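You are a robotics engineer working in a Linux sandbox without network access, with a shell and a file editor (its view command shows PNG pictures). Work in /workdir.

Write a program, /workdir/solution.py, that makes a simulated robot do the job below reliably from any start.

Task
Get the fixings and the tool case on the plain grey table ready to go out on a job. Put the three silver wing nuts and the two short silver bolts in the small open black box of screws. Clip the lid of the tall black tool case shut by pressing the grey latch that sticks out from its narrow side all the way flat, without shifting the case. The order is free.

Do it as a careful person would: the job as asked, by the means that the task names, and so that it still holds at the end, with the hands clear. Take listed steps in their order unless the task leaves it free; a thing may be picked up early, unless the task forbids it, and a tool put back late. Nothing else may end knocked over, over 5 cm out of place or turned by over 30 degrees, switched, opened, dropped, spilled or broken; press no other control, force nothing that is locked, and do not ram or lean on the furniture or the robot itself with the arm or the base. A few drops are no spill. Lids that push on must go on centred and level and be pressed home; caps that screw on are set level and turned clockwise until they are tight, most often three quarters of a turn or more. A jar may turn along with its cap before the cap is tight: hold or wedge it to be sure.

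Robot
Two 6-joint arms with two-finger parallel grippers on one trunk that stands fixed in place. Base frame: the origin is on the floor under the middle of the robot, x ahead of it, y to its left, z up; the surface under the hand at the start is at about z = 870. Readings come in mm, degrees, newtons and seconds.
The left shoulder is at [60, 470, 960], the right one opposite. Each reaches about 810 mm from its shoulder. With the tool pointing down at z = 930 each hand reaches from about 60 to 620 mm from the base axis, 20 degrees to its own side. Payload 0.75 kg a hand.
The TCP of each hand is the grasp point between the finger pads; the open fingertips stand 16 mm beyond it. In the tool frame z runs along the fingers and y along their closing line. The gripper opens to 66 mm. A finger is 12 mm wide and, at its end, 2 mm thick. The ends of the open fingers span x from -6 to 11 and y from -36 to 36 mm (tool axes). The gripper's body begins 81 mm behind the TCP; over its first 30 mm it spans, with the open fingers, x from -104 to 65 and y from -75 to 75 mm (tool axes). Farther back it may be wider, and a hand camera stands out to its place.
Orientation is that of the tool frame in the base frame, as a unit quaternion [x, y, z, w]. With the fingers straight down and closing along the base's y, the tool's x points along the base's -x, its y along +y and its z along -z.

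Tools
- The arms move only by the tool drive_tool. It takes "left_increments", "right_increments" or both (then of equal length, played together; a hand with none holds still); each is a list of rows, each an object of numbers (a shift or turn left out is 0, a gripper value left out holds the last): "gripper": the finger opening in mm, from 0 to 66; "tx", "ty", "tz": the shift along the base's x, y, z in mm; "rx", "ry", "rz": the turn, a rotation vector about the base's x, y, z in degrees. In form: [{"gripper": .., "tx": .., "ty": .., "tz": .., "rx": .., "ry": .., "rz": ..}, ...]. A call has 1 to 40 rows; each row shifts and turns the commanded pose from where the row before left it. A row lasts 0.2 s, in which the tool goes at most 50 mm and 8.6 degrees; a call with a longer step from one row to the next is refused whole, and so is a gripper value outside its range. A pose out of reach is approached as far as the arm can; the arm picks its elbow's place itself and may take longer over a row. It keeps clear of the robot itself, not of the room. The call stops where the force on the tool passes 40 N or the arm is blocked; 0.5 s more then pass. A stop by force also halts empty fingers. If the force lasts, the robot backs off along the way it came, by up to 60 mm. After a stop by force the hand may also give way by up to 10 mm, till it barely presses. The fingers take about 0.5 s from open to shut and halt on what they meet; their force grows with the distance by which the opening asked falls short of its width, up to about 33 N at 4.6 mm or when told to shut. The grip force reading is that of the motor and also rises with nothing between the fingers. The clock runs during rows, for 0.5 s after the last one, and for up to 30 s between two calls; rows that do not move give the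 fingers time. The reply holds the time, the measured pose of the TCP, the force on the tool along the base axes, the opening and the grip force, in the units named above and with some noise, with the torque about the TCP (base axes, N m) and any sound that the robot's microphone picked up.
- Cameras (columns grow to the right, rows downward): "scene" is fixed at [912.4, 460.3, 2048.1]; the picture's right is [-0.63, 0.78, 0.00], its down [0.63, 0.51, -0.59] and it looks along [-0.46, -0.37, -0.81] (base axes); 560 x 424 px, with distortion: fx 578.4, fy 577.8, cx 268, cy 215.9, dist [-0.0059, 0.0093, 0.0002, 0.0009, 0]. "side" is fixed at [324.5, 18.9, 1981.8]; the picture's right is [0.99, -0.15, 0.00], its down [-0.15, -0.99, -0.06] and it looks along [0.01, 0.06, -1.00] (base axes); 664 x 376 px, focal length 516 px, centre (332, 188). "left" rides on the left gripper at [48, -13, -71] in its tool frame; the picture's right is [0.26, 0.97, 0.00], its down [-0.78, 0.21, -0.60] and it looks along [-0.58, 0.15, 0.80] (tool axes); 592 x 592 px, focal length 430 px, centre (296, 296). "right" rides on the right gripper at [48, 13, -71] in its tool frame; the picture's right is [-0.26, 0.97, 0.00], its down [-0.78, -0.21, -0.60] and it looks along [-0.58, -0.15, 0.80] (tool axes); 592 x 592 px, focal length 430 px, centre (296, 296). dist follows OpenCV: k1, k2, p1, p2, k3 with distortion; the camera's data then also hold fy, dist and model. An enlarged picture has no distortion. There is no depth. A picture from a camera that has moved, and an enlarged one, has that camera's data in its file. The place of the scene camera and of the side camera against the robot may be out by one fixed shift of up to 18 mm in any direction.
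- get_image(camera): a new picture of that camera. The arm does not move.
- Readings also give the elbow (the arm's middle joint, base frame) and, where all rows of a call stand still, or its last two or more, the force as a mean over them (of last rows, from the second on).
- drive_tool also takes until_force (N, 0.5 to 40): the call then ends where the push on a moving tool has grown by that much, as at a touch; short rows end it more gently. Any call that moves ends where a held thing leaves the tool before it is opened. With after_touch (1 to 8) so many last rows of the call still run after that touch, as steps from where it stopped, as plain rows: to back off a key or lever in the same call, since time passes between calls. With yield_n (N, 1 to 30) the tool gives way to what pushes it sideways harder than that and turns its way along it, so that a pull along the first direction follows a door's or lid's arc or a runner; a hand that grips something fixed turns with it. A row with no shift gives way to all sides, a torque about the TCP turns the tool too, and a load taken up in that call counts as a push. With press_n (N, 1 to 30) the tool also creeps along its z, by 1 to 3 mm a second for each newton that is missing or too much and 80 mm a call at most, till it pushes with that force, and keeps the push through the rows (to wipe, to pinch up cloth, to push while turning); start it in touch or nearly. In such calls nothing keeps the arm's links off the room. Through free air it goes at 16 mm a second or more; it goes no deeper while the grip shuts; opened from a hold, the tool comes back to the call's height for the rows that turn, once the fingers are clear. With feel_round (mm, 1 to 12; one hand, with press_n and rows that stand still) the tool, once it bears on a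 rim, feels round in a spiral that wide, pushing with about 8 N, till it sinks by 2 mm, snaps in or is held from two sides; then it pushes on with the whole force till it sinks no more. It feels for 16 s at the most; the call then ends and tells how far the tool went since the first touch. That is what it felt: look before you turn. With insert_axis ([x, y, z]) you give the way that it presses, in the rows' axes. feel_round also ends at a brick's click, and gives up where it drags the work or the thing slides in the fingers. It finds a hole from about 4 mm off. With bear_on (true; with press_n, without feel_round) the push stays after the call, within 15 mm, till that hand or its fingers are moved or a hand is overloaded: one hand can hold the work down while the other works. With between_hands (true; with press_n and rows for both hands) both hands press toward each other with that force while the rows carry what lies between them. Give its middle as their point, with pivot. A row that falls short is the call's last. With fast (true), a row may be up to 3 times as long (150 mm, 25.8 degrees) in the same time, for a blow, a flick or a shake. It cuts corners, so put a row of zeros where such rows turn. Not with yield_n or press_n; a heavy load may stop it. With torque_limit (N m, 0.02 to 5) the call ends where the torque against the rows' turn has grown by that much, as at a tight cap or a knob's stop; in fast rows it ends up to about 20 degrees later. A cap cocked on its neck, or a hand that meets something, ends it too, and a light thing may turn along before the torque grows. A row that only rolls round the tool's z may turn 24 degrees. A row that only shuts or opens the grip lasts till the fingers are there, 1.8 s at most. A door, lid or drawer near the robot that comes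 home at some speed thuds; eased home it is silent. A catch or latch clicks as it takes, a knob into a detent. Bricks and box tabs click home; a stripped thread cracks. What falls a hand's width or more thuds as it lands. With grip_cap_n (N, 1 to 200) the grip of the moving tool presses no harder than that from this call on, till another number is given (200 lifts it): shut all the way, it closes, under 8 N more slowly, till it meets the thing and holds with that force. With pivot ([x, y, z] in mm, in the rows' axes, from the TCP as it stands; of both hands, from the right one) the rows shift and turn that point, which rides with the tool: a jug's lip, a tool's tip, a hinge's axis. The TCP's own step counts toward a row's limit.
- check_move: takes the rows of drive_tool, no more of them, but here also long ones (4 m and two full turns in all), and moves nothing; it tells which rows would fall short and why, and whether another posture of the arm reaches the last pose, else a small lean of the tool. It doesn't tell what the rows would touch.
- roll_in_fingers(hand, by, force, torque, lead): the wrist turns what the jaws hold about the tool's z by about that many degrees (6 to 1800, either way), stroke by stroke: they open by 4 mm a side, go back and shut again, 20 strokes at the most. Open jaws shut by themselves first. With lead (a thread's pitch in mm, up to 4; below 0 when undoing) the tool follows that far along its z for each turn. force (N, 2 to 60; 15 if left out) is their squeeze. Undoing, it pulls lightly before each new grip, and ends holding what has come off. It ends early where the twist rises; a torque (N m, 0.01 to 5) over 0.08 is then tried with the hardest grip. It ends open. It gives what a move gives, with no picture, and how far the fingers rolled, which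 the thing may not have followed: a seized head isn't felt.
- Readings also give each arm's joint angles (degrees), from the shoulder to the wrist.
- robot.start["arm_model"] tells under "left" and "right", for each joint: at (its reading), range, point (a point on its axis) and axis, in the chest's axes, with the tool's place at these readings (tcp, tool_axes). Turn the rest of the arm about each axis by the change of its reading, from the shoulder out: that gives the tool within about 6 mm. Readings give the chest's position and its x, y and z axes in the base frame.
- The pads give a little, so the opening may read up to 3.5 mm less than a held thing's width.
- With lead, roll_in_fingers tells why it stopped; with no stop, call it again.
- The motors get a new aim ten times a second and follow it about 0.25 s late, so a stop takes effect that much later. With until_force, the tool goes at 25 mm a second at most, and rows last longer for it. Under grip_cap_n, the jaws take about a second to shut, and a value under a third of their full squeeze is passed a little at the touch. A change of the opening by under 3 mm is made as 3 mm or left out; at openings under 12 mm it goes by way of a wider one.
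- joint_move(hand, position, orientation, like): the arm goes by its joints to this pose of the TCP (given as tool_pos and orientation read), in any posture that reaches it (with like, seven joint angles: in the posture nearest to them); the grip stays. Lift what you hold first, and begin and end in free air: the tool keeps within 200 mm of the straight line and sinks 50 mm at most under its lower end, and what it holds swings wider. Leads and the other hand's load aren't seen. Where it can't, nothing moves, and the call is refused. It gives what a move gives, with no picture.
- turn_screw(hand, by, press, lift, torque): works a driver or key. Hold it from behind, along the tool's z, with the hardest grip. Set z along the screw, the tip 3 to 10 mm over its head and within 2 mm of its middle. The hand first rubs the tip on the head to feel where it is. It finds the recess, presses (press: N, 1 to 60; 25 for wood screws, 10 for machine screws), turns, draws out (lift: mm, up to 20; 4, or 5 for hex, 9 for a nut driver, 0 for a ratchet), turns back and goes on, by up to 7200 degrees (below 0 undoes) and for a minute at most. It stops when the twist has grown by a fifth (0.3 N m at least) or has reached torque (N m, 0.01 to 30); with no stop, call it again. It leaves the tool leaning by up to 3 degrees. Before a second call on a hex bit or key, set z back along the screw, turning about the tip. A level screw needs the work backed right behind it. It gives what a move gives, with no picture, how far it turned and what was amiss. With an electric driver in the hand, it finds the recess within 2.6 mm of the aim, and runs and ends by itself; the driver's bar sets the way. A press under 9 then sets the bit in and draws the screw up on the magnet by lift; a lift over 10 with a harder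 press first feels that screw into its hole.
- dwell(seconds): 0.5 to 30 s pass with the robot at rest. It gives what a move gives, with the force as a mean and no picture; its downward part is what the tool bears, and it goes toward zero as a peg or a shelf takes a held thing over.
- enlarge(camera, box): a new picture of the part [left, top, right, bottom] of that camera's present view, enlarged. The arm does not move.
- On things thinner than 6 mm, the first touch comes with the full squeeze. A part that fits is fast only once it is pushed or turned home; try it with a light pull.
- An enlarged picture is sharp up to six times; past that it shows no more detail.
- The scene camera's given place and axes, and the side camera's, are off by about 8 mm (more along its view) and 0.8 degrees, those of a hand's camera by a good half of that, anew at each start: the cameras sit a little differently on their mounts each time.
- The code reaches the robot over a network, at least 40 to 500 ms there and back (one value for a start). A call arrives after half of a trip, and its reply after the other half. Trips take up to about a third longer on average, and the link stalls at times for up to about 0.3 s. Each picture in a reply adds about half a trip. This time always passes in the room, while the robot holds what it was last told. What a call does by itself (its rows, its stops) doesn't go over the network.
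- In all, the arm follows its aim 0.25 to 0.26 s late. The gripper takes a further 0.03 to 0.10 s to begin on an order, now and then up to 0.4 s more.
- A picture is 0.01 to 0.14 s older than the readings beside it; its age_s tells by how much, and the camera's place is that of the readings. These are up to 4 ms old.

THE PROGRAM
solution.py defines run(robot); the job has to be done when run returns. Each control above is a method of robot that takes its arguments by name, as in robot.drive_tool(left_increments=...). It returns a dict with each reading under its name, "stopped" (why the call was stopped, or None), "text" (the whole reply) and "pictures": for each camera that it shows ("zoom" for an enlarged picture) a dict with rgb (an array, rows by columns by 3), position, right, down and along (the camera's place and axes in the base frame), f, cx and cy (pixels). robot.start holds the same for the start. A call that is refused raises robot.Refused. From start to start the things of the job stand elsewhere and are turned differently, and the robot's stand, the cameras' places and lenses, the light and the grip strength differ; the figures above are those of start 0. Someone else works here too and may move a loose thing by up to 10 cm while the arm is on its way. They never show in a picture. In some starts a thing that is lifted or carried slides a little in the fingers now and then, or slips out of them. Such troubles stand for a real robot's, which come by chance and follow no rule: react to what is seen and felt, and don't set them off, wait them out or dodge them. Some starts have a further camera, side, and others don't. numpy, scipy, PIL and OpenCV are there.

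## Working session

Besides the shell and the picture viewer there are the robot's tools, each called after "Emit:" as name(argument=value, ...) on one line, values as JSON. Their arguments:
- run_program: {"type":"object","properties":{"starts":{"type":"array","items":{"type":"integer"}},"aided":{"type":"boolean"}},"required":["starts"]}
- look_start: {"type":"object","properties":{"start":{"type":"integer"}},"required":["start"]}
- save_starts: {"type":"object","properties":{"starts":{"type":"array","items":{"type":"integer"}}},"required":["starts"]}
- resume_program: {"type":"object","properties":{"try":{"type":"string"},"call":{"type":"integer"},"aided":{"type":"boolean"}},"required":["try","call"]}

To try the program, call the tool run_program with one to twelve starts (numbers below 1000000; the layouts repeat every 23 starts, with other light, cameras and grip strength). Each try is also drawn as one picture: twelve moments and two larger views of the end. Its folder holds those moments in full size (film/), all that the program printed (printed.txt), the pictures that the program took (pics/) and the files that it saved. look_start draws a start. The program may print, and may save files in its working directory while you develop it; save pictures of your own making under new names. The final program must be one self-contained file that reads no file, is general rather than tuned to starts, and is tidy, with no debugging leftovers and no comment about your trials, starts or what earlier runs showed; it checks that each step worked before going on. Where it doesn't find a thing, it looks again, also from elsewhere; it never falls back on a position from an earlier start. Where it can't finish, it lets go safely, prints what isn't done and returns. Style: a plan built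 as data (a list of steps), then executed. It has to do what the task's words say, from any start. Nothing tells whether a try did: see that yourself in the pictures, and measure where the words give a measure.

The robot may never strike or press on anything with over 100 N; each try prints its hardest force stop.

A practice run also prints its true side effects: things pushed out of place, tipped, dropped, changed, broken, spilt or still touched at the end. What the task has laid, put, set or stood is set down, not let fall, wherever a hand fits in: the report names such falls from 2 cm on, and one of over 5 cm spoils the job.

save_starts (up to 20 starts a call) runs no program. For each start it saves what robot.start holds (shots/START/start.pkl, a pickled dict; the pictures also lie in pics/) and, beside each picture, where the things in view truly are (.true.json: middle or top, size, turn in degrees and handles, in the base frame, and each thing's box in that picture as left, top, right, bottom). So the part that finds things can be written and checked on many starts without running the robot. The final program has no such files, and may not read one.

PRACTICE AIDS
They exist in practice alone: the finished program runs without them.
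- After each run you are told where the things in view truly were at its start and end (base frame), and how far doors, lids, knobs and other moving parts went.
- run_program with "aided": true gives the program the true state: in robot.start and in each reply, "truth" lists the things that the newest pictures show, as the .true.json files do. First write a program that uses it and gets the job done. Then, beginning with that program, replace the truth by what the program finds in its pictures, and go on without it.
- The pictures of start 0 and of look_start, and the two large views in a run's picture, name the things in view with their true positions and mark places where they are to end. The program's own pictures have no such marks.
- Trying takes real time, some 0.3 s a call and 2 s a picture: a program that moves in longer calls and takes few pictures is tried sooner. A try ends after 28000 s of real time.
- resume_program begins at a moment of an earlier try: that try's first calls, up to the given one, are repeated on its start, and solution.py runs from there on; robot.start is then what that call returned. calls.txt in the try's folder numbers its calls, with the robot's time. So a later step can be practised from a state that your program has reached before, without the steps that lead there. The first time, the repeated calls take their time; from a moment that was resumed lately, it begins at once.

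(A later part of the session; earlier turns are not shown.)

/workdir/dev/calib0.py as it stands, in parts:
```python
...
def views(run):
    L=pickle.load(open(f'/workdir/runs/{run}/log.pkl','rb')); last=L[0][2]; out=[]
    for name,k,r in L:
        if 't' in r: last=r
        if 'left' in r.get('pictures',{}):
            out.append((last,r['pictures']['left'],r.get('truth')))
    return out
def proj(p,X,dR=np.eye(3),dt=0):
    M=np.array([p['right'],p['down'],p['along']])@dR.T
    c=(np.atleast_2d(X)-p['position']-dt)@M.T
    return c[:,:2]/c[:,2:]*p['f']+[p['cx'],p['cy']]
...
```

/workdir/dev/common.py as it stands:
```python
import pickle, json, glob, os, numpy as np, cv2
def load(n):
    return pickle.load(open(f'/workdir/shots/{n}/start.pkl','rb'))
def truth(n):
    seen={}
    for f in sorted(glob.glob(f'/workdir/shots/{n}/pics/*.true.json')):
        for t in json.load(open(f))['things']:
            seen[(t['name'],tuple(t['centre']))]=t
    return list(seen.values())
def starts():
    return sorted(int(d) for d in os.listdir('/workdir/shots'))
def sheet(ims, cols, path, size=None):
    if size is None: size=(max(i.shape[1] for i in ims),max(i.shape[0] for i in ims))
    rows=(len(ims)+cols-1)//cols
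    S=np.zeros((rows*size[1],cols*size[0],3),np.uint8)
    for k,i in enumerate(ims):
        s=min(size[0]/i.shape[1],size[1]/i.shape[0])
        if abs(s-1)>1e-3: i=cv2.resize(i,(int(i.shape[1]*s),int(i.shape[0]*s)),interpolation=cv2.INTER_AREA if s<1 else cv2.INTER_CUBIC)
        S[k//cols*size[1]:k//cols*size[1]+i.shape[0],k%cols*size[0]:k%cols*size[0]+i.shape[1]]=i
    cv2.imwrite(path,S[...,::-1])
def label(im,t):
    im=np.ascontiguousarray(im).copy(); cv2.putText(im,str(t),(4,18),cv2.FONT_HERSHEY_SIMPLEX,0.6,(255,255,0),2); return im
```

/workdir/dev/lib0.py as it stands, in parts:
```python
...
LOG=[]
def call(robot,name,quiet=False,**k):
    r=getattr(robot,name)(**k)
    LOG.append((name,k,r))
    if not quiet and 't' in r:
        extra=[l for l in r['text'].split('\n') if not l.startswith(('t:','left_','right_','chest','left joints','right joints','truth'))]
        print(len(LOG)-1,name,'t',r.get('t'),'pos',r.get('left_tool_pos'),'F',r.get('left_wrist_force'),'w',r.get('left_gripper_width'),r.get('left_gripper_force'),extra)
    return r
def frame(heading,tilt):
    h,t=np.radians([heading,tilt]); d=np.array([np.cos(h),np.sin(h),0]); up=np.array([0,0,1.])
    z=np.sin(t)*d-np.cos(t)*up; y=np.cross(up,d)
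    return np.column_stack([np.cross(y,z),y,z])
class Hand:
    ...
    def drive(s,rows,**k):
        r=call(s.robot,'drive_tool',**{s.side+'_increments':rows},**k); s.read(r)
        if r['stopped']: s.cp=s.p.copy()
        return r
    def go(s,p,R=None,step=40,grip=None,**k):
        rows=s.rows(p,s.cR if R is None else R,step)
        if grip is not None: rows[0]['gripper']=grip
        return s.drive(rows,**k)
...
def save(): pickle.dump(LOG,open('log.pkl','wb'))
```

View /workdir/view/a.png

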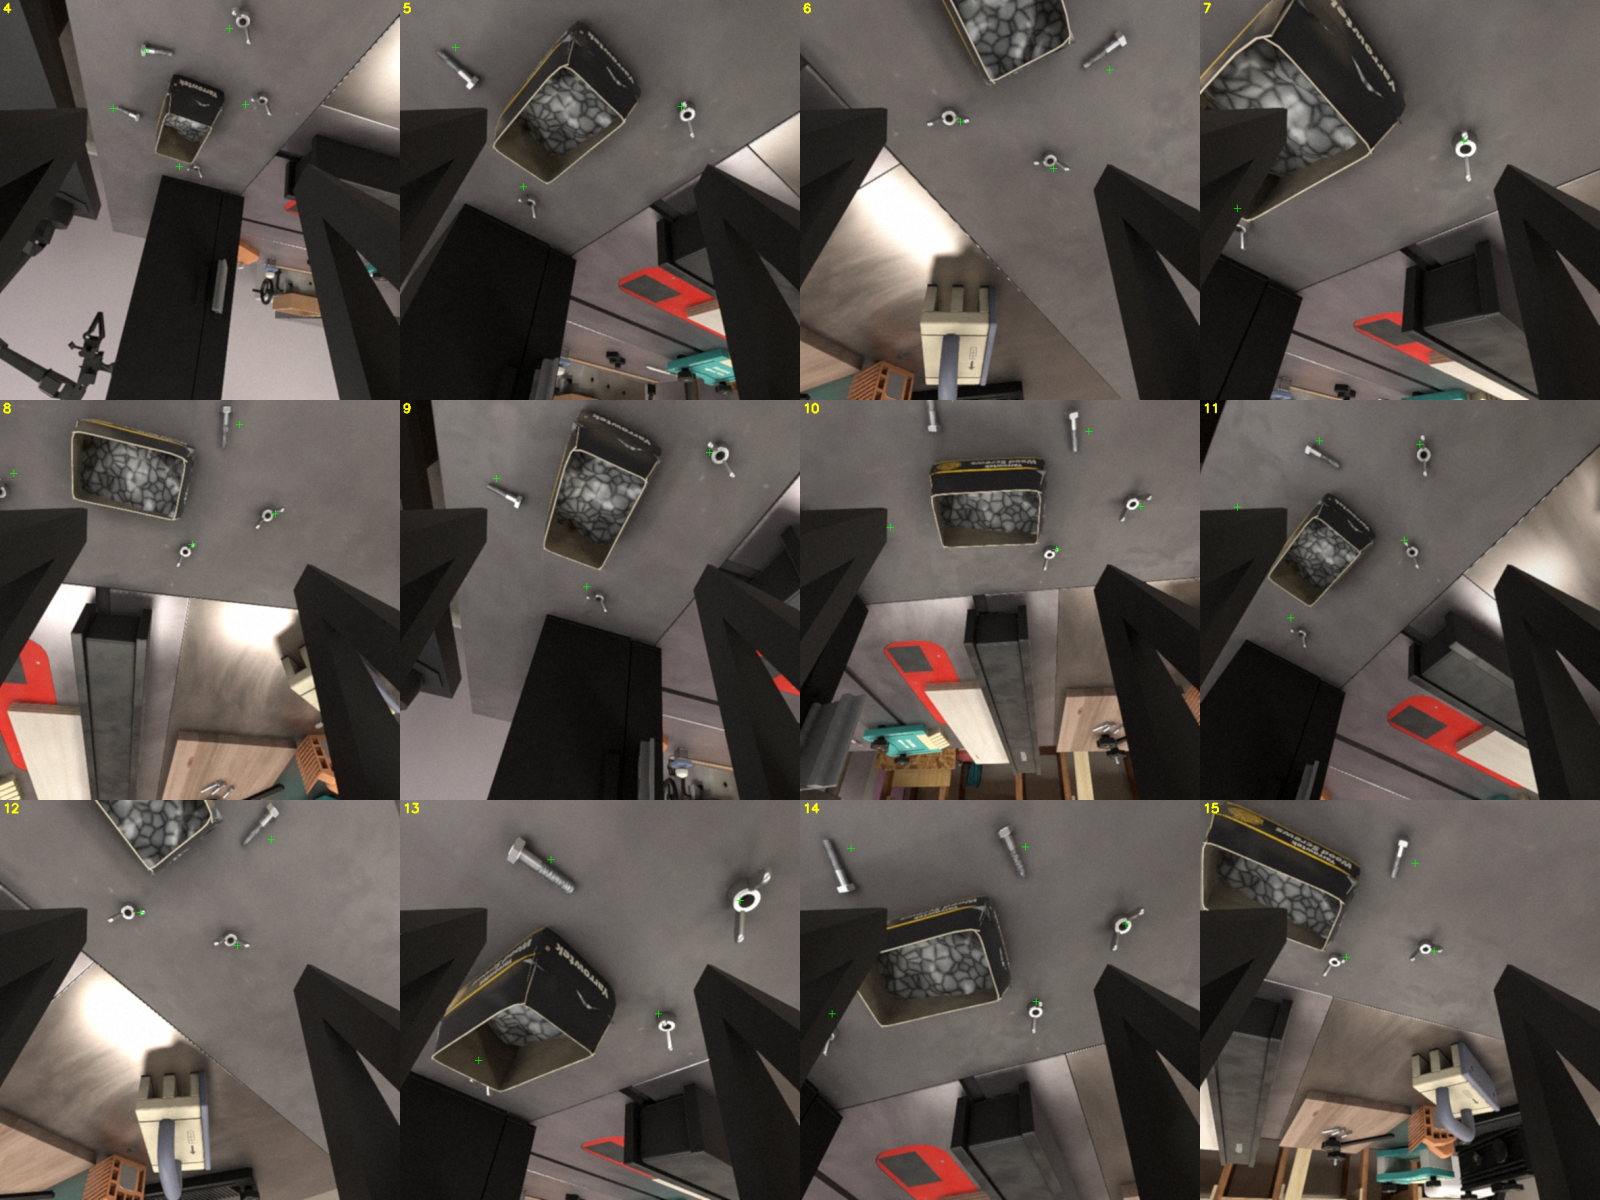

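```bash
cd /workdir/dev; cat > calib1.py <<'E'
from calib0 import *
from scipy import ndimage as ni
def holes(p,X):
    g=cv2.cvtColor(p['rgb'],cv2.COLOR_RGB2GRAY).astype(np.float32); out=[]
    for k,x in enumerate(X):
        d=(x-p['position'])@p['along']
        if d<30: continue
        u=proj(p,x)[0]; s=p['f']/d
        if not(10<u[0]<582 and 10<u[1]<582): continue
        # warp patch to plane
        n=120; px=0.5
        gx,gy=np.meshgrid((np.arange(n)-n/2)*px,(np.arange(n)-n/2)*px)
        P=np.stack([gx+x[0],gy+x[1],np.full_like(gx,x[2])],-1).reshape(-1,3)
        U=proj(p,P).reshape(n,n,2).astype(np.float32)
        W=cv2.remap(g,U[...,0],U[...,1],cv2.INTER_CUBIC,borderMode=cv2.BORDER_REPLICATE)
        r=np.hypot(*np.meshgrid(np.arange(-16,17)*px,np.arange(-16,17)*px))
        T=ni.gaussian_filter(np.where(r<3.3,-1,np.where(r<5.8,1,-0.2)).astype(np.float32),1)
        C=cv2.matchTemplate(W,T,cv2.TM_CCOEFF_NORMED); j,i=np.unravel_index(C.argmax(),C.shape)
        if C.max()<0.65 or not(0<i<C.shape[1]-1 and 0<j<C.shape[0]-1): continue
        di=0.5*(C[j,i-1]-C[j,i+1])/(C[j,i-1]-2*C[j,i]+C[j,i+1]); dj=0.5*(C[j-1,i]-C[j+1,i])/(C[j-1,i]-2*C[j,i]+C[j+1,i])
        out.append((k,proj(p,x+[(i+di+16-n/2)*px,(j+dj+16-n/2)*px,0])[0]))
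    return out
def fk(m,q):
    R=np.eye(3); t=np.zeros(3); ax=[];pt=[]
    for a,pp,q0,qq in zip(m['axis'],m['point'],m['at'],q):
        a=np.array(a); pp=np.array(pp)+[0,0,960]
        ax.append(R@a); pt.append(R@pp+t)
        Rj=Rot.from_rotvec(a*np.radians(qq-q0)).as_matrix(); t=R@(pp-Rj@pp)+t; R=R@Rj
    return R@(np.array(m['tcp'])+[0,0,960])+t,R@np.array(m['tool_axes']).T,np.array(ax),np.array(pt)
J=[0,1,3,4,5,6]
def data(run):
    n=int(run.split('start')[1]); V=views(run); m=V[0][0]['arm_model']['left']
    X=np.array([t['centre'] for t in truth(n) if t['name']=='wing nut']); D=[]
    for r,p,T in V:
        h=holes(p,X)
        tcp,R,ax,pt=fk(m,r['left_joint angles'])
        # gravity torques
        mass=[(0.8,(pt[1]+pt[3])/2,1),(0.7,(pt[3]+pt[5])/2,3),(0.9,tcp-R[:,2]*110-R[:,0]*25,6)]
        tau=np.array([sum(np.cross(c-pt[j],[0,0,-9.81e-3*mm])@ax[j] for mm,c,k in mass if k>=j) for j in J])
        if h: D.append(dict(p=p,r=r,h=h,ax=ax[J],pt=pt[J],tau=tau,R=Rot.from_quat(r['left_orientation']).as_matrix(),tcp=np.array(r['left_tool_pos']),fk=tcp))
    return X,D
if __name__=='__main__':
  np.set_printoptions(precision=2,suppress=True,linewidth=160)
  for run in ['004_start0','004_start1','004_start8']:
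    X,D=data(run); print(run,len(D),sum(len(d['h']) for d in D),'fk err',np.abs([d['fk']-d['tcp'] for d in D]).max(0))
    for mode in ['mount','off','off+mount','off+mount+grav']:
        def pose(w,d):
            dq=np.radians(w[:6]*('off' in mode)+w[12:18]*d['tau']*('grav' in mode))
            rv=dq@d['ax']; dt=(np.cross(d['ax'],d['p']['position']-d['pt'])*dq[:,None]).sum(0)
            dtcp=(np.cross(d['ax'],d['tcp']-d['pt'])*dq[:,None]).sum(0)
            if 'mount' in mode: rv=rv+d['R']@np.radians(w[6:9]); dt=dt+d['R']@w[9:12]
            return rv,dt,dtcp
        def res(w):
            o=[]
            for d in D:
                rv,dt,_=pose(w,d); dR=Rot.from_rotvec(rv).as_matrix()
                for k,u in d['h']: o.append(proj(d['p'],X[k]+[0,0,w[18]],dR,dt)[0]-u)
            return np.r_[np.ravel(o),w*0.05]
        s=least_squares(res,np.zeros(19),loss='soft_l1')
        e=s.fun[:-19]
        print('  ',mode,'med %.2f p90 %.2f'%(np.median(abs(e)),np.percentile(abs(e),90)),'off',s.x[:6],'mount',s.x[6:12],'grav',s.x[12:18],s.x[18:])
    A=np.array([pose(s.x,d)[2] for d in D]); print('   dtcp',A.mean(0),A.std(0))
E
python3 calib1.py
```

```text
004_start0 40 63 fk err [0.55 0.53 0.52]
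   mount med 6.00 p90 15.60 off [0. 0. 0. 0. 0. 0.] mount [-1.31  1.12 -2.22 -3.68 -6.06 28.07] grav [0. 0. 0. 0. 0. 0.] [-21.45]
   off med 1.98 p90 6.02 off [-0.29  0.71 -1.53  0.02  3.11 -3.65] mount [0. 0. 0. 0. 0. 0.] grav [0. 0. 0. 0. 0. 0.] [1.84]
   off+mount med 0.57 p90 1.76 off [ -0.82   0.98  -0.48   0.35   2.16 -11.69] mount [-0.32  0.67 -8.07 -9.56 -7.12 10.11] grav [0. 0. 0. 0. 0. 0.] [-7.49]
   off+mount+grav med 0.52 p90 1.50 off [-0.74  3.18 -1.95  0.33  2.52 -9.58] mount [-0.07  0.32 -6.14 -7.38 -3.91 11.73] grav [ 0.   -0.23  0.21 -0.03  0.29 -1.41] [-11.76]
   dtcp [ 1.29  3.68 -7.01] [1.07 1.16 0.89]
004_start1 33 52 fk err [0.34 0.74 0.6 ]
   mount med 2.72 p90 7.58 off [0. 0. 0. 0. 0. 0.] mount [-1.16  1.03  1.38  4.39 -5.61  9.49] grav [0. 0. 0. 0. 0. 0.] [-16.81]
   off med 1.19 p90 3.07 off [-0.66 -0.69 -0.08  0.94  1.23 -2.39] mount [0. 0. 0. 0. 0. 0.] grav [0. 0. 0. 0. 0. 0.] [5.61]
   off+mount med 0.46 p90 1.00 off [-0.68  0.24 -0.24  0.88  0.9  -2.99] mount [-0.3   0.51 -0.74  0.41 -2.61 -1.8 ] grav [0. 0. 0. 0. 0. 0.] [-2.25]
   off+mount+grav med 0.37 p90 0.97 off [-0.58  0.81 -0.3   0.8   0.93 -1.32] mount [-0.11  0.43  0.88  1.24 -0.1  -1.56] grav [ 0.   -0.08 -0.02 -0.05  0.36  1.78] [-2.66]
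   dtcp [-0.37  1.92 -0.6 ] [0.33 0.49 0.63]
004_start8 39 69 fk err [0.46 0.47 0.6 ]
   mount med 2.13 p90 7.11 off [0. 0. 0. 0. 0. 0.] mount [-1.49 -0.59  1.08  4.72 -5.96  9.39] grav [0. 0. 0. 0. 0. 0.] [-8.24]
   off med 0.65 p90 1.99 off [ 0.32  0.42  0.21 -0.73  0.3  -2.09] mount [0. 0. 0. 0. 0. 0.] grav [0. 0. 0. 0. 0. 0.] [-5.14]
   off+mount med 0.23 p90 0.63 off [-0.09  0.46  0.01 -0.48  0.54 -5.82] mount [-0.18 -0.17 -3.57 -1.19 -5.44  1.25] grav [0. 0. 0. 0. 0. 0.] [-3.88]
   off+mount+grav med 0.18 p90 0.47 off [-0.06  1.01 -0.25 -0.48  0.64 -3.15] mount [-0.1  -0.29 -0.93  0.04 -2.58  2.07] grav [-0.   -0.06  0.01 -0.01  0.15  4.4 ] [-4.88]
   dtcp [ 0.98  1.6  -3.66] [0.69 0.46 0.51]
```

```bash
cd /workdir
sed -i "s/^def call(robot,name,quiet=False,\*\*k):/OUT=open('dbg.txt','w')\ndef say(*a): print(*a,file=OUT,flush=True)\ndef call(robot,name,quiet=False,**k):/; s/        print(len(LOG)-1/        say(len(LOG)-1/" dev/lib0.py
cat dev/lib0.py > solution.py; cat >> solution.py <<'E'
def proj(p,X):
    M=np.array([p['right'],p['down'],p['along']]); c=(np.atleast_2d(X)-p['position'])@M.T
    return c[:,:2]/c[:,2:]*p['f']+[p['cx'],p['cy']]
def zoom(robot,cam,X,half):
    p=robot.start['pictures'][cam]; u=proj(p,X)[0]; h=half*p['f']/((X-p['position'])@p['along']); H,W=p['rgb'].shape[:2]
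    return call(robot,'enlarge',camera=cam,box=[int(max(0,u[0]-h*W/H)),int(max(0,u[1]-h)),int(min(W,u[0]+h*W/H)),int(min(H,u[1]+h))])
def run(robot):
    LOG.append(('start',{},robot.start))
    H=Hand(robot)
    cam=robot.start['pictures']['scene']['position']
    zoom(robot,'scene',np.array([520,5,1070.]),70); zoom(robot,'side',np.array([520,5,1070.]),70)
    p=np.array([400,230,1100.])
    v=cam-(p+[0,0,80]); v/=np.linalg.norm(v)
    z=np.array([0,0,-1.]); z-=v*(z@v); z/=np.linalg.norm(z)
    R=np.column_stack([-v,np.cross(z,-v),z])
    H.go(p,R,grip=30); H.drive([{},{}]); zoom(robot,'scene',H.p-H.R[:,2]*90,130)
    H.go(p,R@Rot.from_rotvec([0,0,np.pi/2]).as_matrix()); zoom(robot,'scene',H.p-H.R[:,2]*90,130)
    H.go(p,R)
    H.go(p,R@Rot.from_rotvec([0,0,-np.pi/2]).as_matrix()); zoom(robot,'scene',H.p-H.R[:,2]*90,130)
    H.go(p,frame(0,0))
    for pp,h,t in [((430,180,1080),-70,50),((520,170,1080),-80,50),((380,140,1080),-50,50),((470,120,1080),-65,65)]:
        H.go(pp,frame(h,t),grip=66); call(robot,'get_image',camera='left')
    save()
E
```

```text
(no output)
```

Emit:
run_program(starts=[0])

```text
start 0: the program ran to its end; ended at 28 s after 19 calls; force stops 0; side effects: none; picture: runs/005_start0/film.png
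truly, at the start (base frame, mm): wing nut middle [480.0, 241.0, 880.0], turned 153.0 degrees; box of wood screws middle [397.0, 180.0, 896.0], turned -94.0 degrees; wing nut middle [423.0, 327.0, 880.0], turned -45.0 degrees; wing nut middle [439.0, 40.0, 880.0], turned 153.0 degrees; short hex bolt middle [347.0, 262.0, 874.0], turned -90.0 degrees; short hex bolt middle [313.0, 142.0, 874.0], turned -90.0 degrees; tool case catch middle [525.0, 5.0, 1070.0], turned to 70.0 degrees (shut 0.0, open 80.0); black tool case middle [445.0, -186.0, 1090.0], turned 90.0 degrees; tool case lid middle [549.0, -191.0, 1072.0], turned to 0.0 degrees (shut 0.0, open 170.0); left magnet knob middle [623.0, -375.0, 921.0], turned to 0.0 degrees (shut 0.0, open 180.0); magnetic board comb middle [628.0, -457.0, 882.0], slid to 0.0 (shut 0.0, open 9.0)
truly, at the end (base frame, mm): wing nut middle [480.0, 241.0, 880.0], turned 153.0 degrees; box of wood screws middle [397.0, 180.0, 896.0], turned -94.0 degrees; wing nut middle [423.0, 327.0, 880.0], turned -45.0 degrees; wing nut middle [439.0, 40.0, 880.0], turned 153.0 degrees; short hex bolt middle [347.0, 262.0, 874.0], turned -90.0 degrees; short hex bolt middle [313.0, 142.0, 874.0], turned -90.0 degrees; tool case catch middle [525.0, 5.0, 1070.0], turned to 70.0 degrees (shut 0.0, open 80.0); black tool case middle [445.0, -186.0, 1090.0], turned 90.0 degrees; tool case lid middle [549.0, -191.0, 1072.0], turned to 0.0 degrees (shut 0.0, open 170.0); middle outfeed drawer middle [364.0, 224.0, 726.0], slid to 0.0 (shut 0.0, open 220.0); left magnet knob middle [623.0, -375.0, 921.0], turned to 0.0 degrees (shut 0.0, open 180.0); magnetic board comb middle [628.0, -457.0, 882.0], slid to 0.0 (shut 0.0, open 9.0)
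truly, parts that move: tool case catch turns from 0 (shut) to 80 (open) degrees: 70 at the start, 70 to 70 on the way, 70 at the end; tool case lid turns from 0 (shut) to 170 (open) degrees: 0 at the start, 0 to 0 on the way, 0 at the end; left magnet knob turns from 0 (shut) to 180 (open) degrees: 0 at the start, 0 to 0 on the way, 0 at the end; magnetic board comb slides from 0 (shut) to 9 (open) mm: 0 at the start, 0 to 0 on the way, 0 at the end; middle outfeed drawer slides from 0 (shut) to 220 (open) mm: 0 at the start, 0 to 0 on the way, 0 at the end
```

```bash
cd /workdir/dev; python3 -c "
from calib0 import *
L=pickle.load(open('/workdir/runs/005_start0/log.pkl','rb')); last=L[0][2]; ims=[]; k=0; ims2=[]
for name,kk,r in L[1:]:
    if 't' in r: last=r
    if name=='enlarge':
        p=r['pictures']['zoom']; k+=1
        if k in(3,4,5):
            R=Rot.from_quat(last['left_orientation']).as_matrix(); t=np.array(last['left_tool_pos'])
            a,b=np.meshgrid(np.arange(-130,130,.5),np.arange(-270,30,.5))
            ax=R[:,1] if k==3 else R[:,0]
            U=proj(p,(t+a[...,None]*ax+b[...,None]*R[:,2]).reshape(-1,3)).reshape(a.shape+(2,)).astype(np.float32)
            im=cv2.remap(p['rgb'],U[...,0],U[...,1],cv2.INTER_CUBIC); im=(255*(im/255.)**0.6).astype(np.uint8)
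            for v in range(-120,130,40): cv2.line(im,((v+130)*2,0),((v+130)*2,599),(0,160,0),1); cv2.putText(im,str(v),((v+130)*2,595),0,.4,(255,255,0))
            for v in range(-240,30,40): cv2.line(im,(0,(v+270)*2),(519,(v+270)*2),(0,160,0),1); cv2.putText(im,str(v),(0,(v+270)*2),0,.4,(255,255,0))
            ims.append(im)
    if name=='get_image': ims2.append(r['pictures']['left']['rgb'])
sheet(ims,3,'../view/a.png'); sheet(ims2,4,'../view/b.png',(400,400))
"
```

```text
(no output)
```

View /workdir/view/a.png

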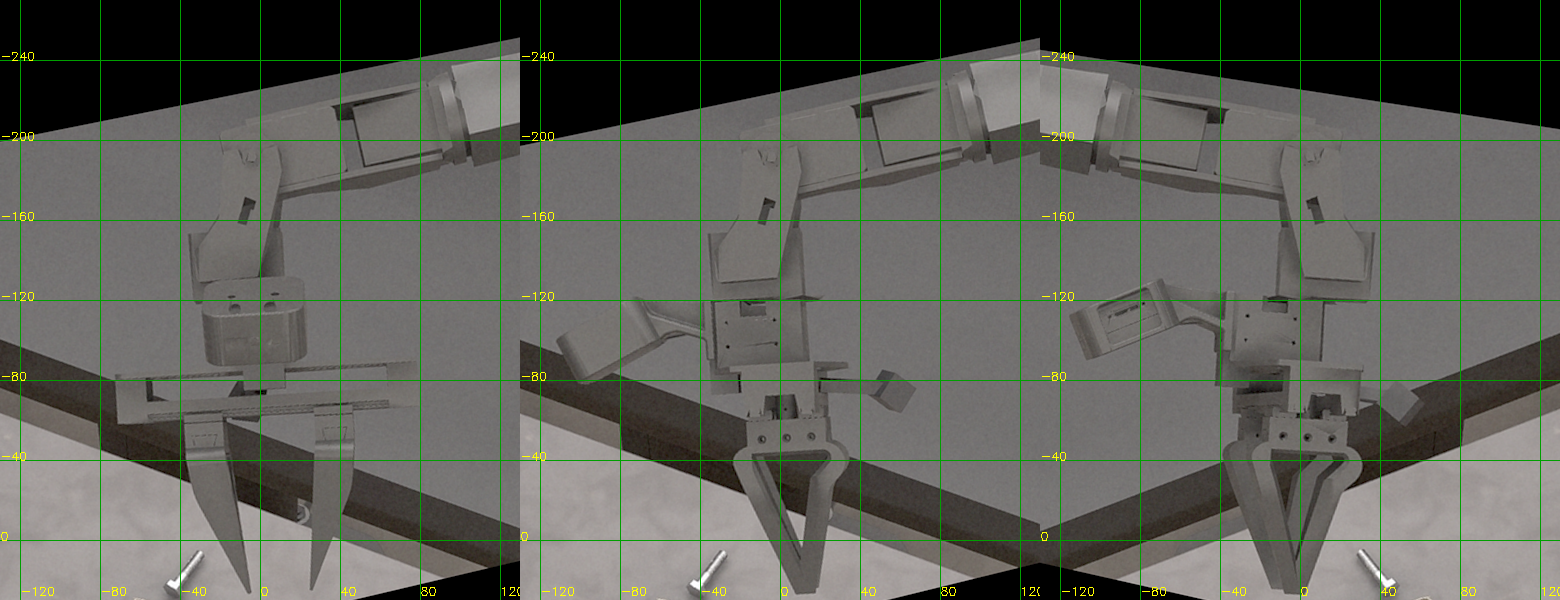

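View /workdir/view/b.png

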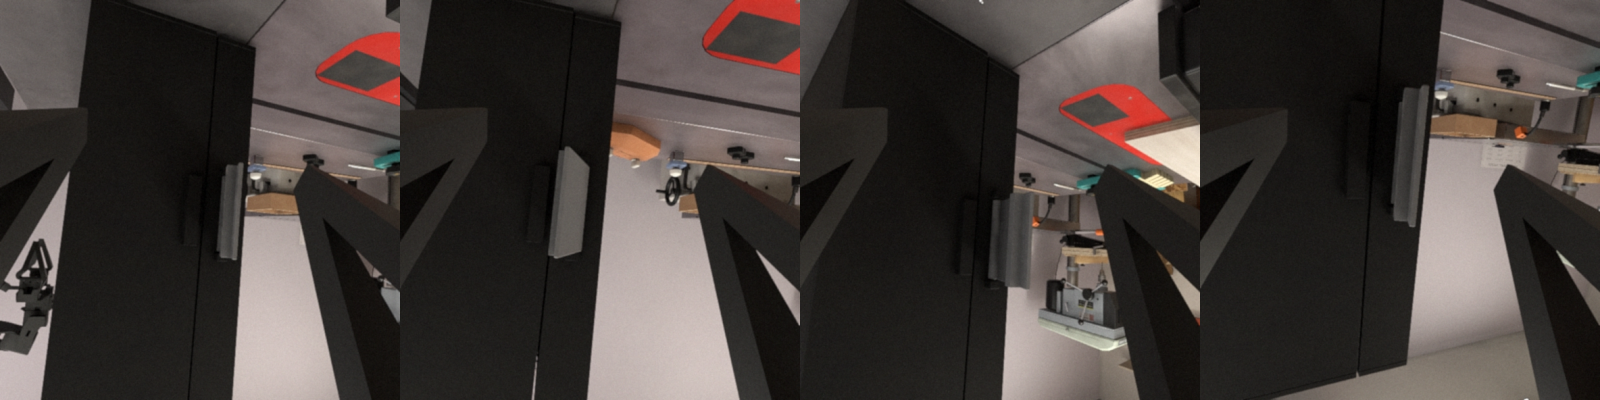

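```bash
cd /workdir
cd dev; cat > tips.py <<'E'
from calib0 import *
from scipy import ndimage as ni
np.set_printoptions(precision=2,suppress=True,linewidth=160)
U=[];M=[]
def corner(g,guess,sign):
    x0,y0=int(guess[0])-45,int(guess[1])-45; W=g[y0:y0+90,x0:x0+90]
    W=cv2.resize(W,None,fx=4,fy=4,interpolation=cv2.INTER_CUBIC)
    lo,hi=np.percentile(W,5),np.percentile(W,70); m=W<(lo+hi)/2
    m=ni.binary_opening(m,iterations=2); l,n=ni.label(m); k=np.argmax(np.bincount(l.ravel())[1:])+1
    v,u=np.nonzero(l==k); d=np.array([0.7,-0.7]) if sign<0 else np.array([-0.25,-0.97]); i=np.argmax(u*d[0]+v*d[1])
    return np.array([(u[i]+.5)/4-.5+x0,(v[i]+.5)/4-.5+y0])
for n in starts():
    s=load(n); p=s['pictures']['left']; R=Rot.from_quat(s['left_orientation']).as_matrix(); t=np.array(s['left_tool_pos'])
    M.append(np.r_[R.T@(p['position']-t),R.T@p['right'],R.T@p['along'],p['f']])
    g=cv2.cvtColor(p['rgb'],cv2.COLOR_RGB2GRAY).astype(np.float32)
    U.append(np.r_[corner(g,(165,172),-1),corner(g,(452,243),1)])
M=np.array(M);U=np.array(U); print(M.mean(0),M.std(0)); print(U.T.round()); print(np.median(U,0))
m=M.mean(0); r=m[3:6]/np.linalg.norm(m[3:6]); a=m[6:9]/np.linalg.norm(m[6:9]); d=np.cross(a,r); print(np.round([r,d,a],4).tolist())
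for u in np.median(U,0).reshape(2,2):
    ray=a+r*(u[0]-296)/m[9]+d*(u[1]-296)/m[9]; print(m[:3]+ray*(16-m[2])/ray[2])
E
python3 tips.py
```

```text
[ 48.03 -12.62 -71.73   0.26   0.97  -0.    -0.58   0.15   0.8  429.8 ] [0.53 0.55 0.27 0.   0.   0.   0.   0.   0.   0.  ]
[[187. 159. 170. 188. 143. 209. 168. 160. 158. 141. 157. 192. 208. 204. 147. 195. 190. 174. 120. 154. 169. 149. 209. 209. 207. 158. 209. 162. 144. 176. 151.
  149.]
 [145. 183. 184. 169. 164. 187. 167. 163. 176. 150. 201. 160. 196. 131. 188. 183. 127. 133. 127. 170. 168. 147. 190. 186. 209. 173. 208. 191. 175. 186. 140.
  165.]
 [455. 438. 437. 475. 423. 453. 438. 462. 450. 440. 442. 452. 432. 450. 441. 445. 440. 460. 450. 444. 450. 460. 460. 447. 478. 435. 439. 465. 432. 449. 458.
  445.]
 [243. 251. 248. 243. 234. 243. 234. 239. 248. 227. 269. 225. 250. 249. 259. 237. 258. 251. 249. 242. 239. 227. 226. 254. 242. 240. 243. 261. 247. 249. 257.
  238.]]
[168.75 171.5  448.   242.75]
[[0.2559, 0.9667, -0.0001], [-0.7755, 0.2052, -0.597], [-0.5771, 0.1528, 0.8022]]
[  9.51 -29.97  16.  ]
[ 8.93 34.36 16.  ]
```

```bash
cd /workdir/dev; python3 -c "
from common import *
for n in starts()[:32:2]:
    s=load(n)
    print(n,*[(c,p['rgb'].shape[:2],p['f'],p.get('model'),None if 'dist' not in p else p['dist'].round(3).tolist(),p['position'].round().astype(int).tolist()) for c,p in s['pictures'].items() if c in('scene',)],s['pictures']['side'].get('model'),s['pictures']['left'].get('model'))
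"
cat > calib2.py <<'E'
from calib1 import *
import itertools,time
np.set_printoptions(precision=2,suppress=True,linewidth=170)
def skew(a): return np.array([[0,-a[2],a[1]],[a[2],0,-a[0]],[-a[1],a[0],0]])
def prep(run):
    n=int(run.split('start')[1]); V=views(run); m=V[0][0]['arm_model']['left']; V=V[4:]
    X=np.array([t['centre'] for t in truth(n) if t['name']=='wing nut'])
    G=[cv2.cvtColor(p['rgb'],cv2.COLOR_RGB2GRAY) for r,p,T in V]
    free=cv2.erode((np.max(G,0)>75).astype(np.uint8),np.ones((11,11),np.uint8))
    sift=cv2.SIFT_create(1500,contrastThreshold=0.015); D=[]; prev=None
    for (r,p,T),g in zip(V,G):
        k,d=sift.detectAndCompute(g,free); u=np.array([a.pt for a in k])-0.25
        tcp,R,ax,pt=fk(m,r['left_joint angles'])
        mass=[(0.8,(pt[1]+pt[3])/2,1),(0.7,(pt[3]+pt[5])/2,3),(0.9,tcp-R[:,2]*110-R[:,0]*25,6)]
        tau=np.array([sum(np.cross(c-pt[j],[0,0,-9.81e-3*mm])@ax[j] for mm,c,k in mass if k>=j) for j in J])
        q=np.array(r['left_joint angles'])[J]; dirn=np.zeros(6) if prev is None else np.tanh(q-prev); prev=q
        D.append(dict(p=p,ray=np.c_[(u-296)/p['f'],np.ones(len(u))],d=d,h=holes(p,X),ax=ax[J],pt=pt[J],tau=tau,dir=dirn,R=Rot.from_quat(r['left_orientation']).as_matrix(),tcp=np.array(r['left_tool_pos']),M=np.array([p['right'],p['down'],p['along']])))
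    return X,D
def pose(w,d):
    dq=np.radians(w[:6]+w[12:18]*d['tau']+w[18:24]*np.tanh(d['tau']/0.05)+w[24:30]*d['dir'])
    R=np.eye(3); t=np.zeros(3)
    for a,pp,x in zip(d['ax'],d['pt'],dq):
        Rj=cv2.Rodrigues(a*x)[0]; t=R@(pp-Rj@pp)+t; R=R@Rj
    return R@(d['p']['position']+d['R']@w[9:12])+t, d['M']@(R@cv2.Rodrigues(d['R']@np.radians(w[6:9]))[0]).T
def epi(P,Q,a,b):
    t=Q[0]-P[0]; a=a@P[1]; b=b@Q[1]; na=np.cross(t,a); nb=np.cross(t,b)
    return 430*(na*b).sum(1)/np.sqrt(((na@Q[1][:2].T)**2).sum(1)+((nb@P[1][:2].T)**2).sum(1))
def pairs(D,idx):
    out=[]; bf=cv2.BFMatcher()
    for i,j in idx:
        mm=[(a.queryIdx,a.trainIdx) for a,b in bf.knnMatch(D[i]['d'],D[j]['d'],k=2) if a.distance<0.72*b.distance]
        if len(mm)<8: continue
        mm=np.array(mm); a,b=D[i]['ray'][mm[:,0]],D[j]['ray'][mm[:,1]]
        ok=abs(epi(pose(np.zeros(30),D[i]),pose(np.zeros(30),D[j]),a,b))<40
        out.append((i,j,a[ok],b[ok]))
    return out
def fit(D,PP,sig):
    on=sig>0; used=sorted({i for p in PP for i in p[:2]})
    def full(x): w=np.zeros(30); w[on]=x*sig[on]; return w
    def raw(x):
        w=full(x); P={i:pose(w,D[i]) for i in used}
        return np.concatenate([epi(P[i],P[j],a,b) for i,j,a,b in PP])
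    x=np.zeros(on.sum())
    for c in(8,3,1,0.6):
        def res(x): e=raw(x); return np.r_[np.sign(e)*np.sqrt(np.log1p((e/c)**2))*0.5,x]
        x=least_squares(res,x,max_nfev=12,diff_step=None).x
    return full(x),raw(x)
def check(X,D,w):
    obs=[(k,*pose(w,d),np.r_[(u-296)/d['p']['f'],1]) for d in D for k,u in d['h']]
    def res(y):
        Y=y.reshape(3,3); return np.ravel([(lambda c:430*(c[:2]/c[2]-u[:2]))(M@(Y[k]-c0)) for k,c0,M,u in obs])
    s=least_squares(res,X.ravel(),loss='soft_l1'); return 'hole med %.2f p90 %.2f'%(np.median(abs(s.fun)),np.percentile(abs(s.fun),90)),s.x-X.ravel()
if __name__=='__main__':
  for run in ['004_start0','004_start1','004_start8']:
    X,D=prep(run); print(run)
    PP=pairs(D,[(i,j) for i in range(len(D)) for j in range(i+1,min(len(D),i+6))])
    base=np.r_[.3,.7,1,1.5,2,3,.5,.5,.5,3,3,3]
    z=np.zeros(6); o=np.r_[0,np.ones(5)]
    for nm,sig in [('base',np.r_[base,z,z,z]),('grav',np.r_[base,o,z,z]),('lash',np.r_[base,z,o*.5,z]),('dir',np.r_[base,z,z,np.ones(6)*.5]),('all',np.r_[base,o,o*.5,np.ones(6)*.5])]:
        w,e=fit(D,PP,sig); print(' ',nm,len(e),'epi med %.2f in1 %.2f'%(np.median(abs(e)),(abs(e)<1).mean()),*check(X,D,w))
    print('     ',w[:6],w[6:12],'\n     ',w[12:18],w[18:24],w[24:])
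E
time python3 calib2.py
```

```text
0 ('scene', (424, 560), 578.4, 'radial', [-0.006, 0.009, 0.0, 0.001, 0.0], [912, 460, 2048]) None None
2 ('scene', (424, 560), 456.5, 'radial', [-0.006, 0.009, 0.0, 0.001, 0.0], [751, 584, 1579]) None None
4 ('scene', (424, 560), 578.4, 'radial', [-0.006, 0.009, 0.0, 0.001, 0.0], [1106, 786, 2276]) None None
6 ('scene', (424, 560), 548.0, 'radial', [-0.006, 0.009, 0.0, 0.001, 0.0], [819, 234, 1826]) None None
8 ('scene', (424, 560), 462.4, 'radial', [-0.006, 0.009, 0.0, 0.001, 0.0], [721, 500, 1612]) None None
10 ('scene', (424, 560), 388.4, 'radial', [-0.006, 0.009, 0.0, 0.001, 0.0], [426, 422, 1820]) None None
12 ('scene', (424, 560), 540.5, 'radial', [-0.006, 0.009, 0.0, 0.001, 0.0], [936, 156, 1653]) None None
14 ('scene', (424, 560), 526.3, 'radial', [-0.006, 0.009, 0.0, 0.001, 0.0], [847, 15, 1821]) None None
16 ('scene', (424, 560), 531.5, 'radial', [-0.006, 0.009, 0.0, 0.001, 0.0], [793, 112, 1732]) None None
18 ('scene', (424, 560), 578.4, 'radial', [-0.006, 0.009, 0.0, 0.001, 0.0], [813, 716, 1745]) None None
20 ('scene', (424, 560), 518.3, 'radial', [-0.006, 0.009, 0.0, 0.001, 0.0], [825, 578, 1544]) None None
22 ('scene', (424, 560), 481.3, 'radial', [-0.006, 0.009, 0.0, 0.001, 0.0], [903, 433, 1585]) None None
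24 ('scene', (424, 560), 540.7, 'radial', [-0.006, 0.009, 0.0, 0.001, 0.0], [821, 354, 1708]) None None
26 ('scene', (424, 560), 578.4, 'radial', [-0.006, 0.009, 0.0, 0.001, 0.0], [920, 474, 1961]) None None
28 ('scene', (424, 560), 451.8, 'radial', [-0.006, 0.009, 0.0, 0.001, 0.0], [1049, -32, 1670]) None None
30 ('scene', (424, 560), 578.4, 'radial', [-0.006, 0.009, 0.0, 0.001, 0.0], [707, 478, 2074]) None None
004_start0
  base 7625 epi med 0.36 in1 0.76 hole med 0.16 p90 0.53 [-9.42  0.08 -1.92 -9.52  0.06 -1.59  0.    0.    0.  ]
  grav 7625 epi med 0.36 in1 0.76 hole med 0.17 p90 0.49 [-8.99 -0.13 -2.67 -9.14 -0.09 -2.26  0.    0.    0.  ]
  lash 7625 epi med 0.36 in1 0.76 hole med 0.18 p90 0.49 [-9.36  0.09 -1.87 -9.46  0.07 -1.5   0.    0.    0.  ]
  dir 7625 epi med 0.34 in1 0.77 hole med 0.16 p90 0.46 [-8.96 -0.16 -3.01 -9.09 -0.13 -2.55  0.    0.    0.  ]
  all 7625 epi med 0.34 in1 0.77 hole med 0.18 p90 0.45 [-8.73 -0.22 -3.11 -8.87 -0.18 -2.63  0.    0.    0.  ]
      [-0.    0.31 -0.02  0.19  2.69 -2.96] [ 0.2   0.47  0.15 -6.24  3.04  7.85] 
      [ 0.   -0.   -0.01  0.01  0.11  0.03] [ 0.    0.16 -0.    0.02  0.01  0.16] [-0.01 -0.02  0.01 -0.01  0.02 -0.01]
004_start1
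  base 6008 epi med 0.33 in1 0.76 hole med 0.17 p90 0.44 [-5.27 -1.06 -0.12 -4.68 -1.45  0.77 -5.57 -1.37  0.29]
  grav 6008 epi med 0.33 in1 0.76 hole med 0.16 p90 0.45 [-5.34 -1.    0.68 -4.78 -1.4   1.66 -5.65 -1.28  1.28]
  lash 6008 epi med 0.33 in1 0.76 hole med 0.17 p90 0.48 [-5.3  -1.08 -0.14 -4.7  -1.44  0.79 -5.58 -1.35  0.36]
  dir 6008 epi med 0.32 in1 0.76 hole med 0.18 p90 0.40 [-5.17 -1.16 -0.35 -4.56 -1.56  0.5  -5.44 -1.49  0.04]
  all 6008 epi med 0.31 in1 0.76 hole med 0.16 p90 0.44 [-5.22 -1.17  0.5  -4.58 -1.55  1.48 -5.49 -1.49  1.23]
      [ 0.   -0.28  0.19  0.8   1.   -1.96] [-0.12  0.39 -0.09  2.21 -1.16 -3.67] 
      [ 0.    0.01 -0.02 -0.1  -0.03 -0.05] [ 0.   -0.14  0.05 -0.   -0.01 -0.28] [-0.01 -0.01 -0.01 -0.02 -0.01 -0.  ]
004_start8
  base 5819 epi med 0.35 in1 0.73 hole med 0.15 p90 0.41 [-2.41  1.36 -3.82 -2.06  1.45 -4.39 -1.7   1.54 -3.85]
  grav 5819 epi med 0.35 in1 0.73 hole med 0.14 p90 0.38 [-2.24  1.26 -2.78 -1.83  1.33 -3.19 -1.58  1.43 -2.39]
  lash 5819 epi med 0.35 in1 0.73 hole med 0.15 p90 0.36 [-2.38  1.31 -3.66 -2.04  1.37 -4.22 -1.82  1.54 -3.55]
  dir 5819 epi med 0.34 in1 0.73 hole med 0.14 p90 0.40 [-2.32  1.28 -4.14 -1.99  1.35 -4.69 -1.64  1.47 -4.2 ]
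  all 5819 epi med 0.33 in1 0.73 hole med 0.14 p90 0.40 [-2.23  1.18 -3.71 -1.83  1.2  -4.23 -1.66  1.37 -3.47]
      [-0.    0.32  0.29 -0.49  0.57 -1.92] [ 0.03 -0.15  0.15  0.28 -1.14  0.23] 
      [ 0.   -0.01 -0.04 -0.13 -0.14  0.02] [ 0.    0.16  0.07 -0.02 -0.    0.12] [-0.01  0.    0.01 -0.01  0.    0.02]
real	1m50.562s
user	2m36.372s
sys	0m1.147s
```

```bash
cd /workdir
cd dev; cat > meas.py <<'E'
from calib2 import *
w=np.zeros(30); w[:6]=[0,.31,-.02,.19,2.69,-2.96]; w[6:12]=[.2,.47,.15,-6.24,3.04,7.85]; w[12:18]=[0,0,-.01,.01,.11,.03]; w[18:24]=[0,.16,0,.02,.01,.16]
SH=np.array([-8.8,-.2,-2.9])
def cams(run):
    V=views(run); m=V[0][0]['arm_model']['left']; out=[]
    for r,p,T in V:
        tcp,R,ax,pt=fk(m,r['left_joint angles'])
        mass=[(0.8,(pt[1]+pt[3])/2,1),(0.7,(pt[3]+pt[5])/2,3),(0.9,tcp-R[:,2]*110-R[:,0]*25,6)]
        tau=np.array([sum(np.cross(c-pt[j],[0,0,-9.81e-3*mm])@ax[j] for mm,c,k in mass if k>=j) for j in J])
        d=dict(p=p,ax=ax[J],pt=pt[J],tau=tau,dir=np.zeros(6),R=Rot.from_quat(r['left_orientation']).as_matrix(),M=np.array([p['right'],p['down'],p['along']]))
        c,M=pose(w,d); out.append(dict(rgb=p['rgb'],position=c-SH,right=M[0],down=M[1],along=M[2],f=p['f'],cx=296,cy=296))
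    return out
def rect(p,o,ea,eb,ra,rb,s,grid,gamma=.6):
    a,b=np.meshgrid(np.arange(*ra,1/s),np.arange(*rb,1/s))
    U=proj(p,(np.array(o)+a[...,None]*np.array(ea)+b[...,None]*np.array(eb)).reshape(-1,3)).reshape(a.shape+(2,)).astype(np.float32)
    im=cv2.remap(p['rgb'],U[...,0],U[...,1],cv2.INTER_CUBIC); im=(255*(im/255.)**gamma).astype(np.uint8)
    for v in range(-1000,1000,grid):
        x=int((v-ra[0])*s); y=int((v-rb[0])*s)
        cv2.line(im,(x,0),(x,8),(0,255,0),1); cv2.putText(im,str(v),(x-8,20),0,.33,(255,255,0)); cv2.line(im,(0,y),(8,y),(0,255,0),1); cv2.putText(im,str(v),(10,y+4),0,.33,(255,255,0))
        for vv in range(-1000,1000,grid): cv2.circle(im,(x,int((vv-rb[0])*s)),1,(0,255,0),-1)
    return im
if __name__=='__main__':
    A=cams('004_start0'); B=cams('005_start0'); e=np.array([np.cos(np.radians(110)),np.sin(np.radians(110)),0]); n=np.array([e[1],-e[0],0]); pv=np.array([532,-24,1070.])
    ims=[rect(A[4],[500,-30,1070],[1,0,0],[0,0,-1],(-230,230),(-230,230),.87,40),
     rect(B[2],pv+5*n,e,[0,0,-1],(-30,100),(-65,65),3.07,20),
     rect(B[3],pv,e,[0,0,-1],(-30,100),(-65,65),3.07,20),
     rect(A[9],[500,-30,870],[1,0,0],[0,1,0],(-150,110),(-130,130),1.53,20),
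     rect(A[8],[397,180,922],[np.cos(np.radians(86)),np.sin(np.radians(86)),0],[-np.sin(np.radians(86)),np.cos(np.radians(86)),0],(-70,70),(-70,70),2.85,10,1),
     rect(A[9],[397,180,922],[np.cos(np.radians(86)),np.sin(np.radians(86)),0],[-np.sin(np.radians(86)),np.cos(np.radians(86)),0],(-70,70),(-70,70),2.85,10,1),
     rect(A[13],[347,262,874],[1,0,0],[0,1,0],(-25,25),(-25,25),8,5,1),
     rect(A[13],[423,327,880],[.707,-.707,0],[.707,.707,0],(-25,25),(-25,25),8,5,1)]
    sheet(ims,4,'../view/a.png',(400,400))
E
python3 meas.py
```

```text
(no output)
```

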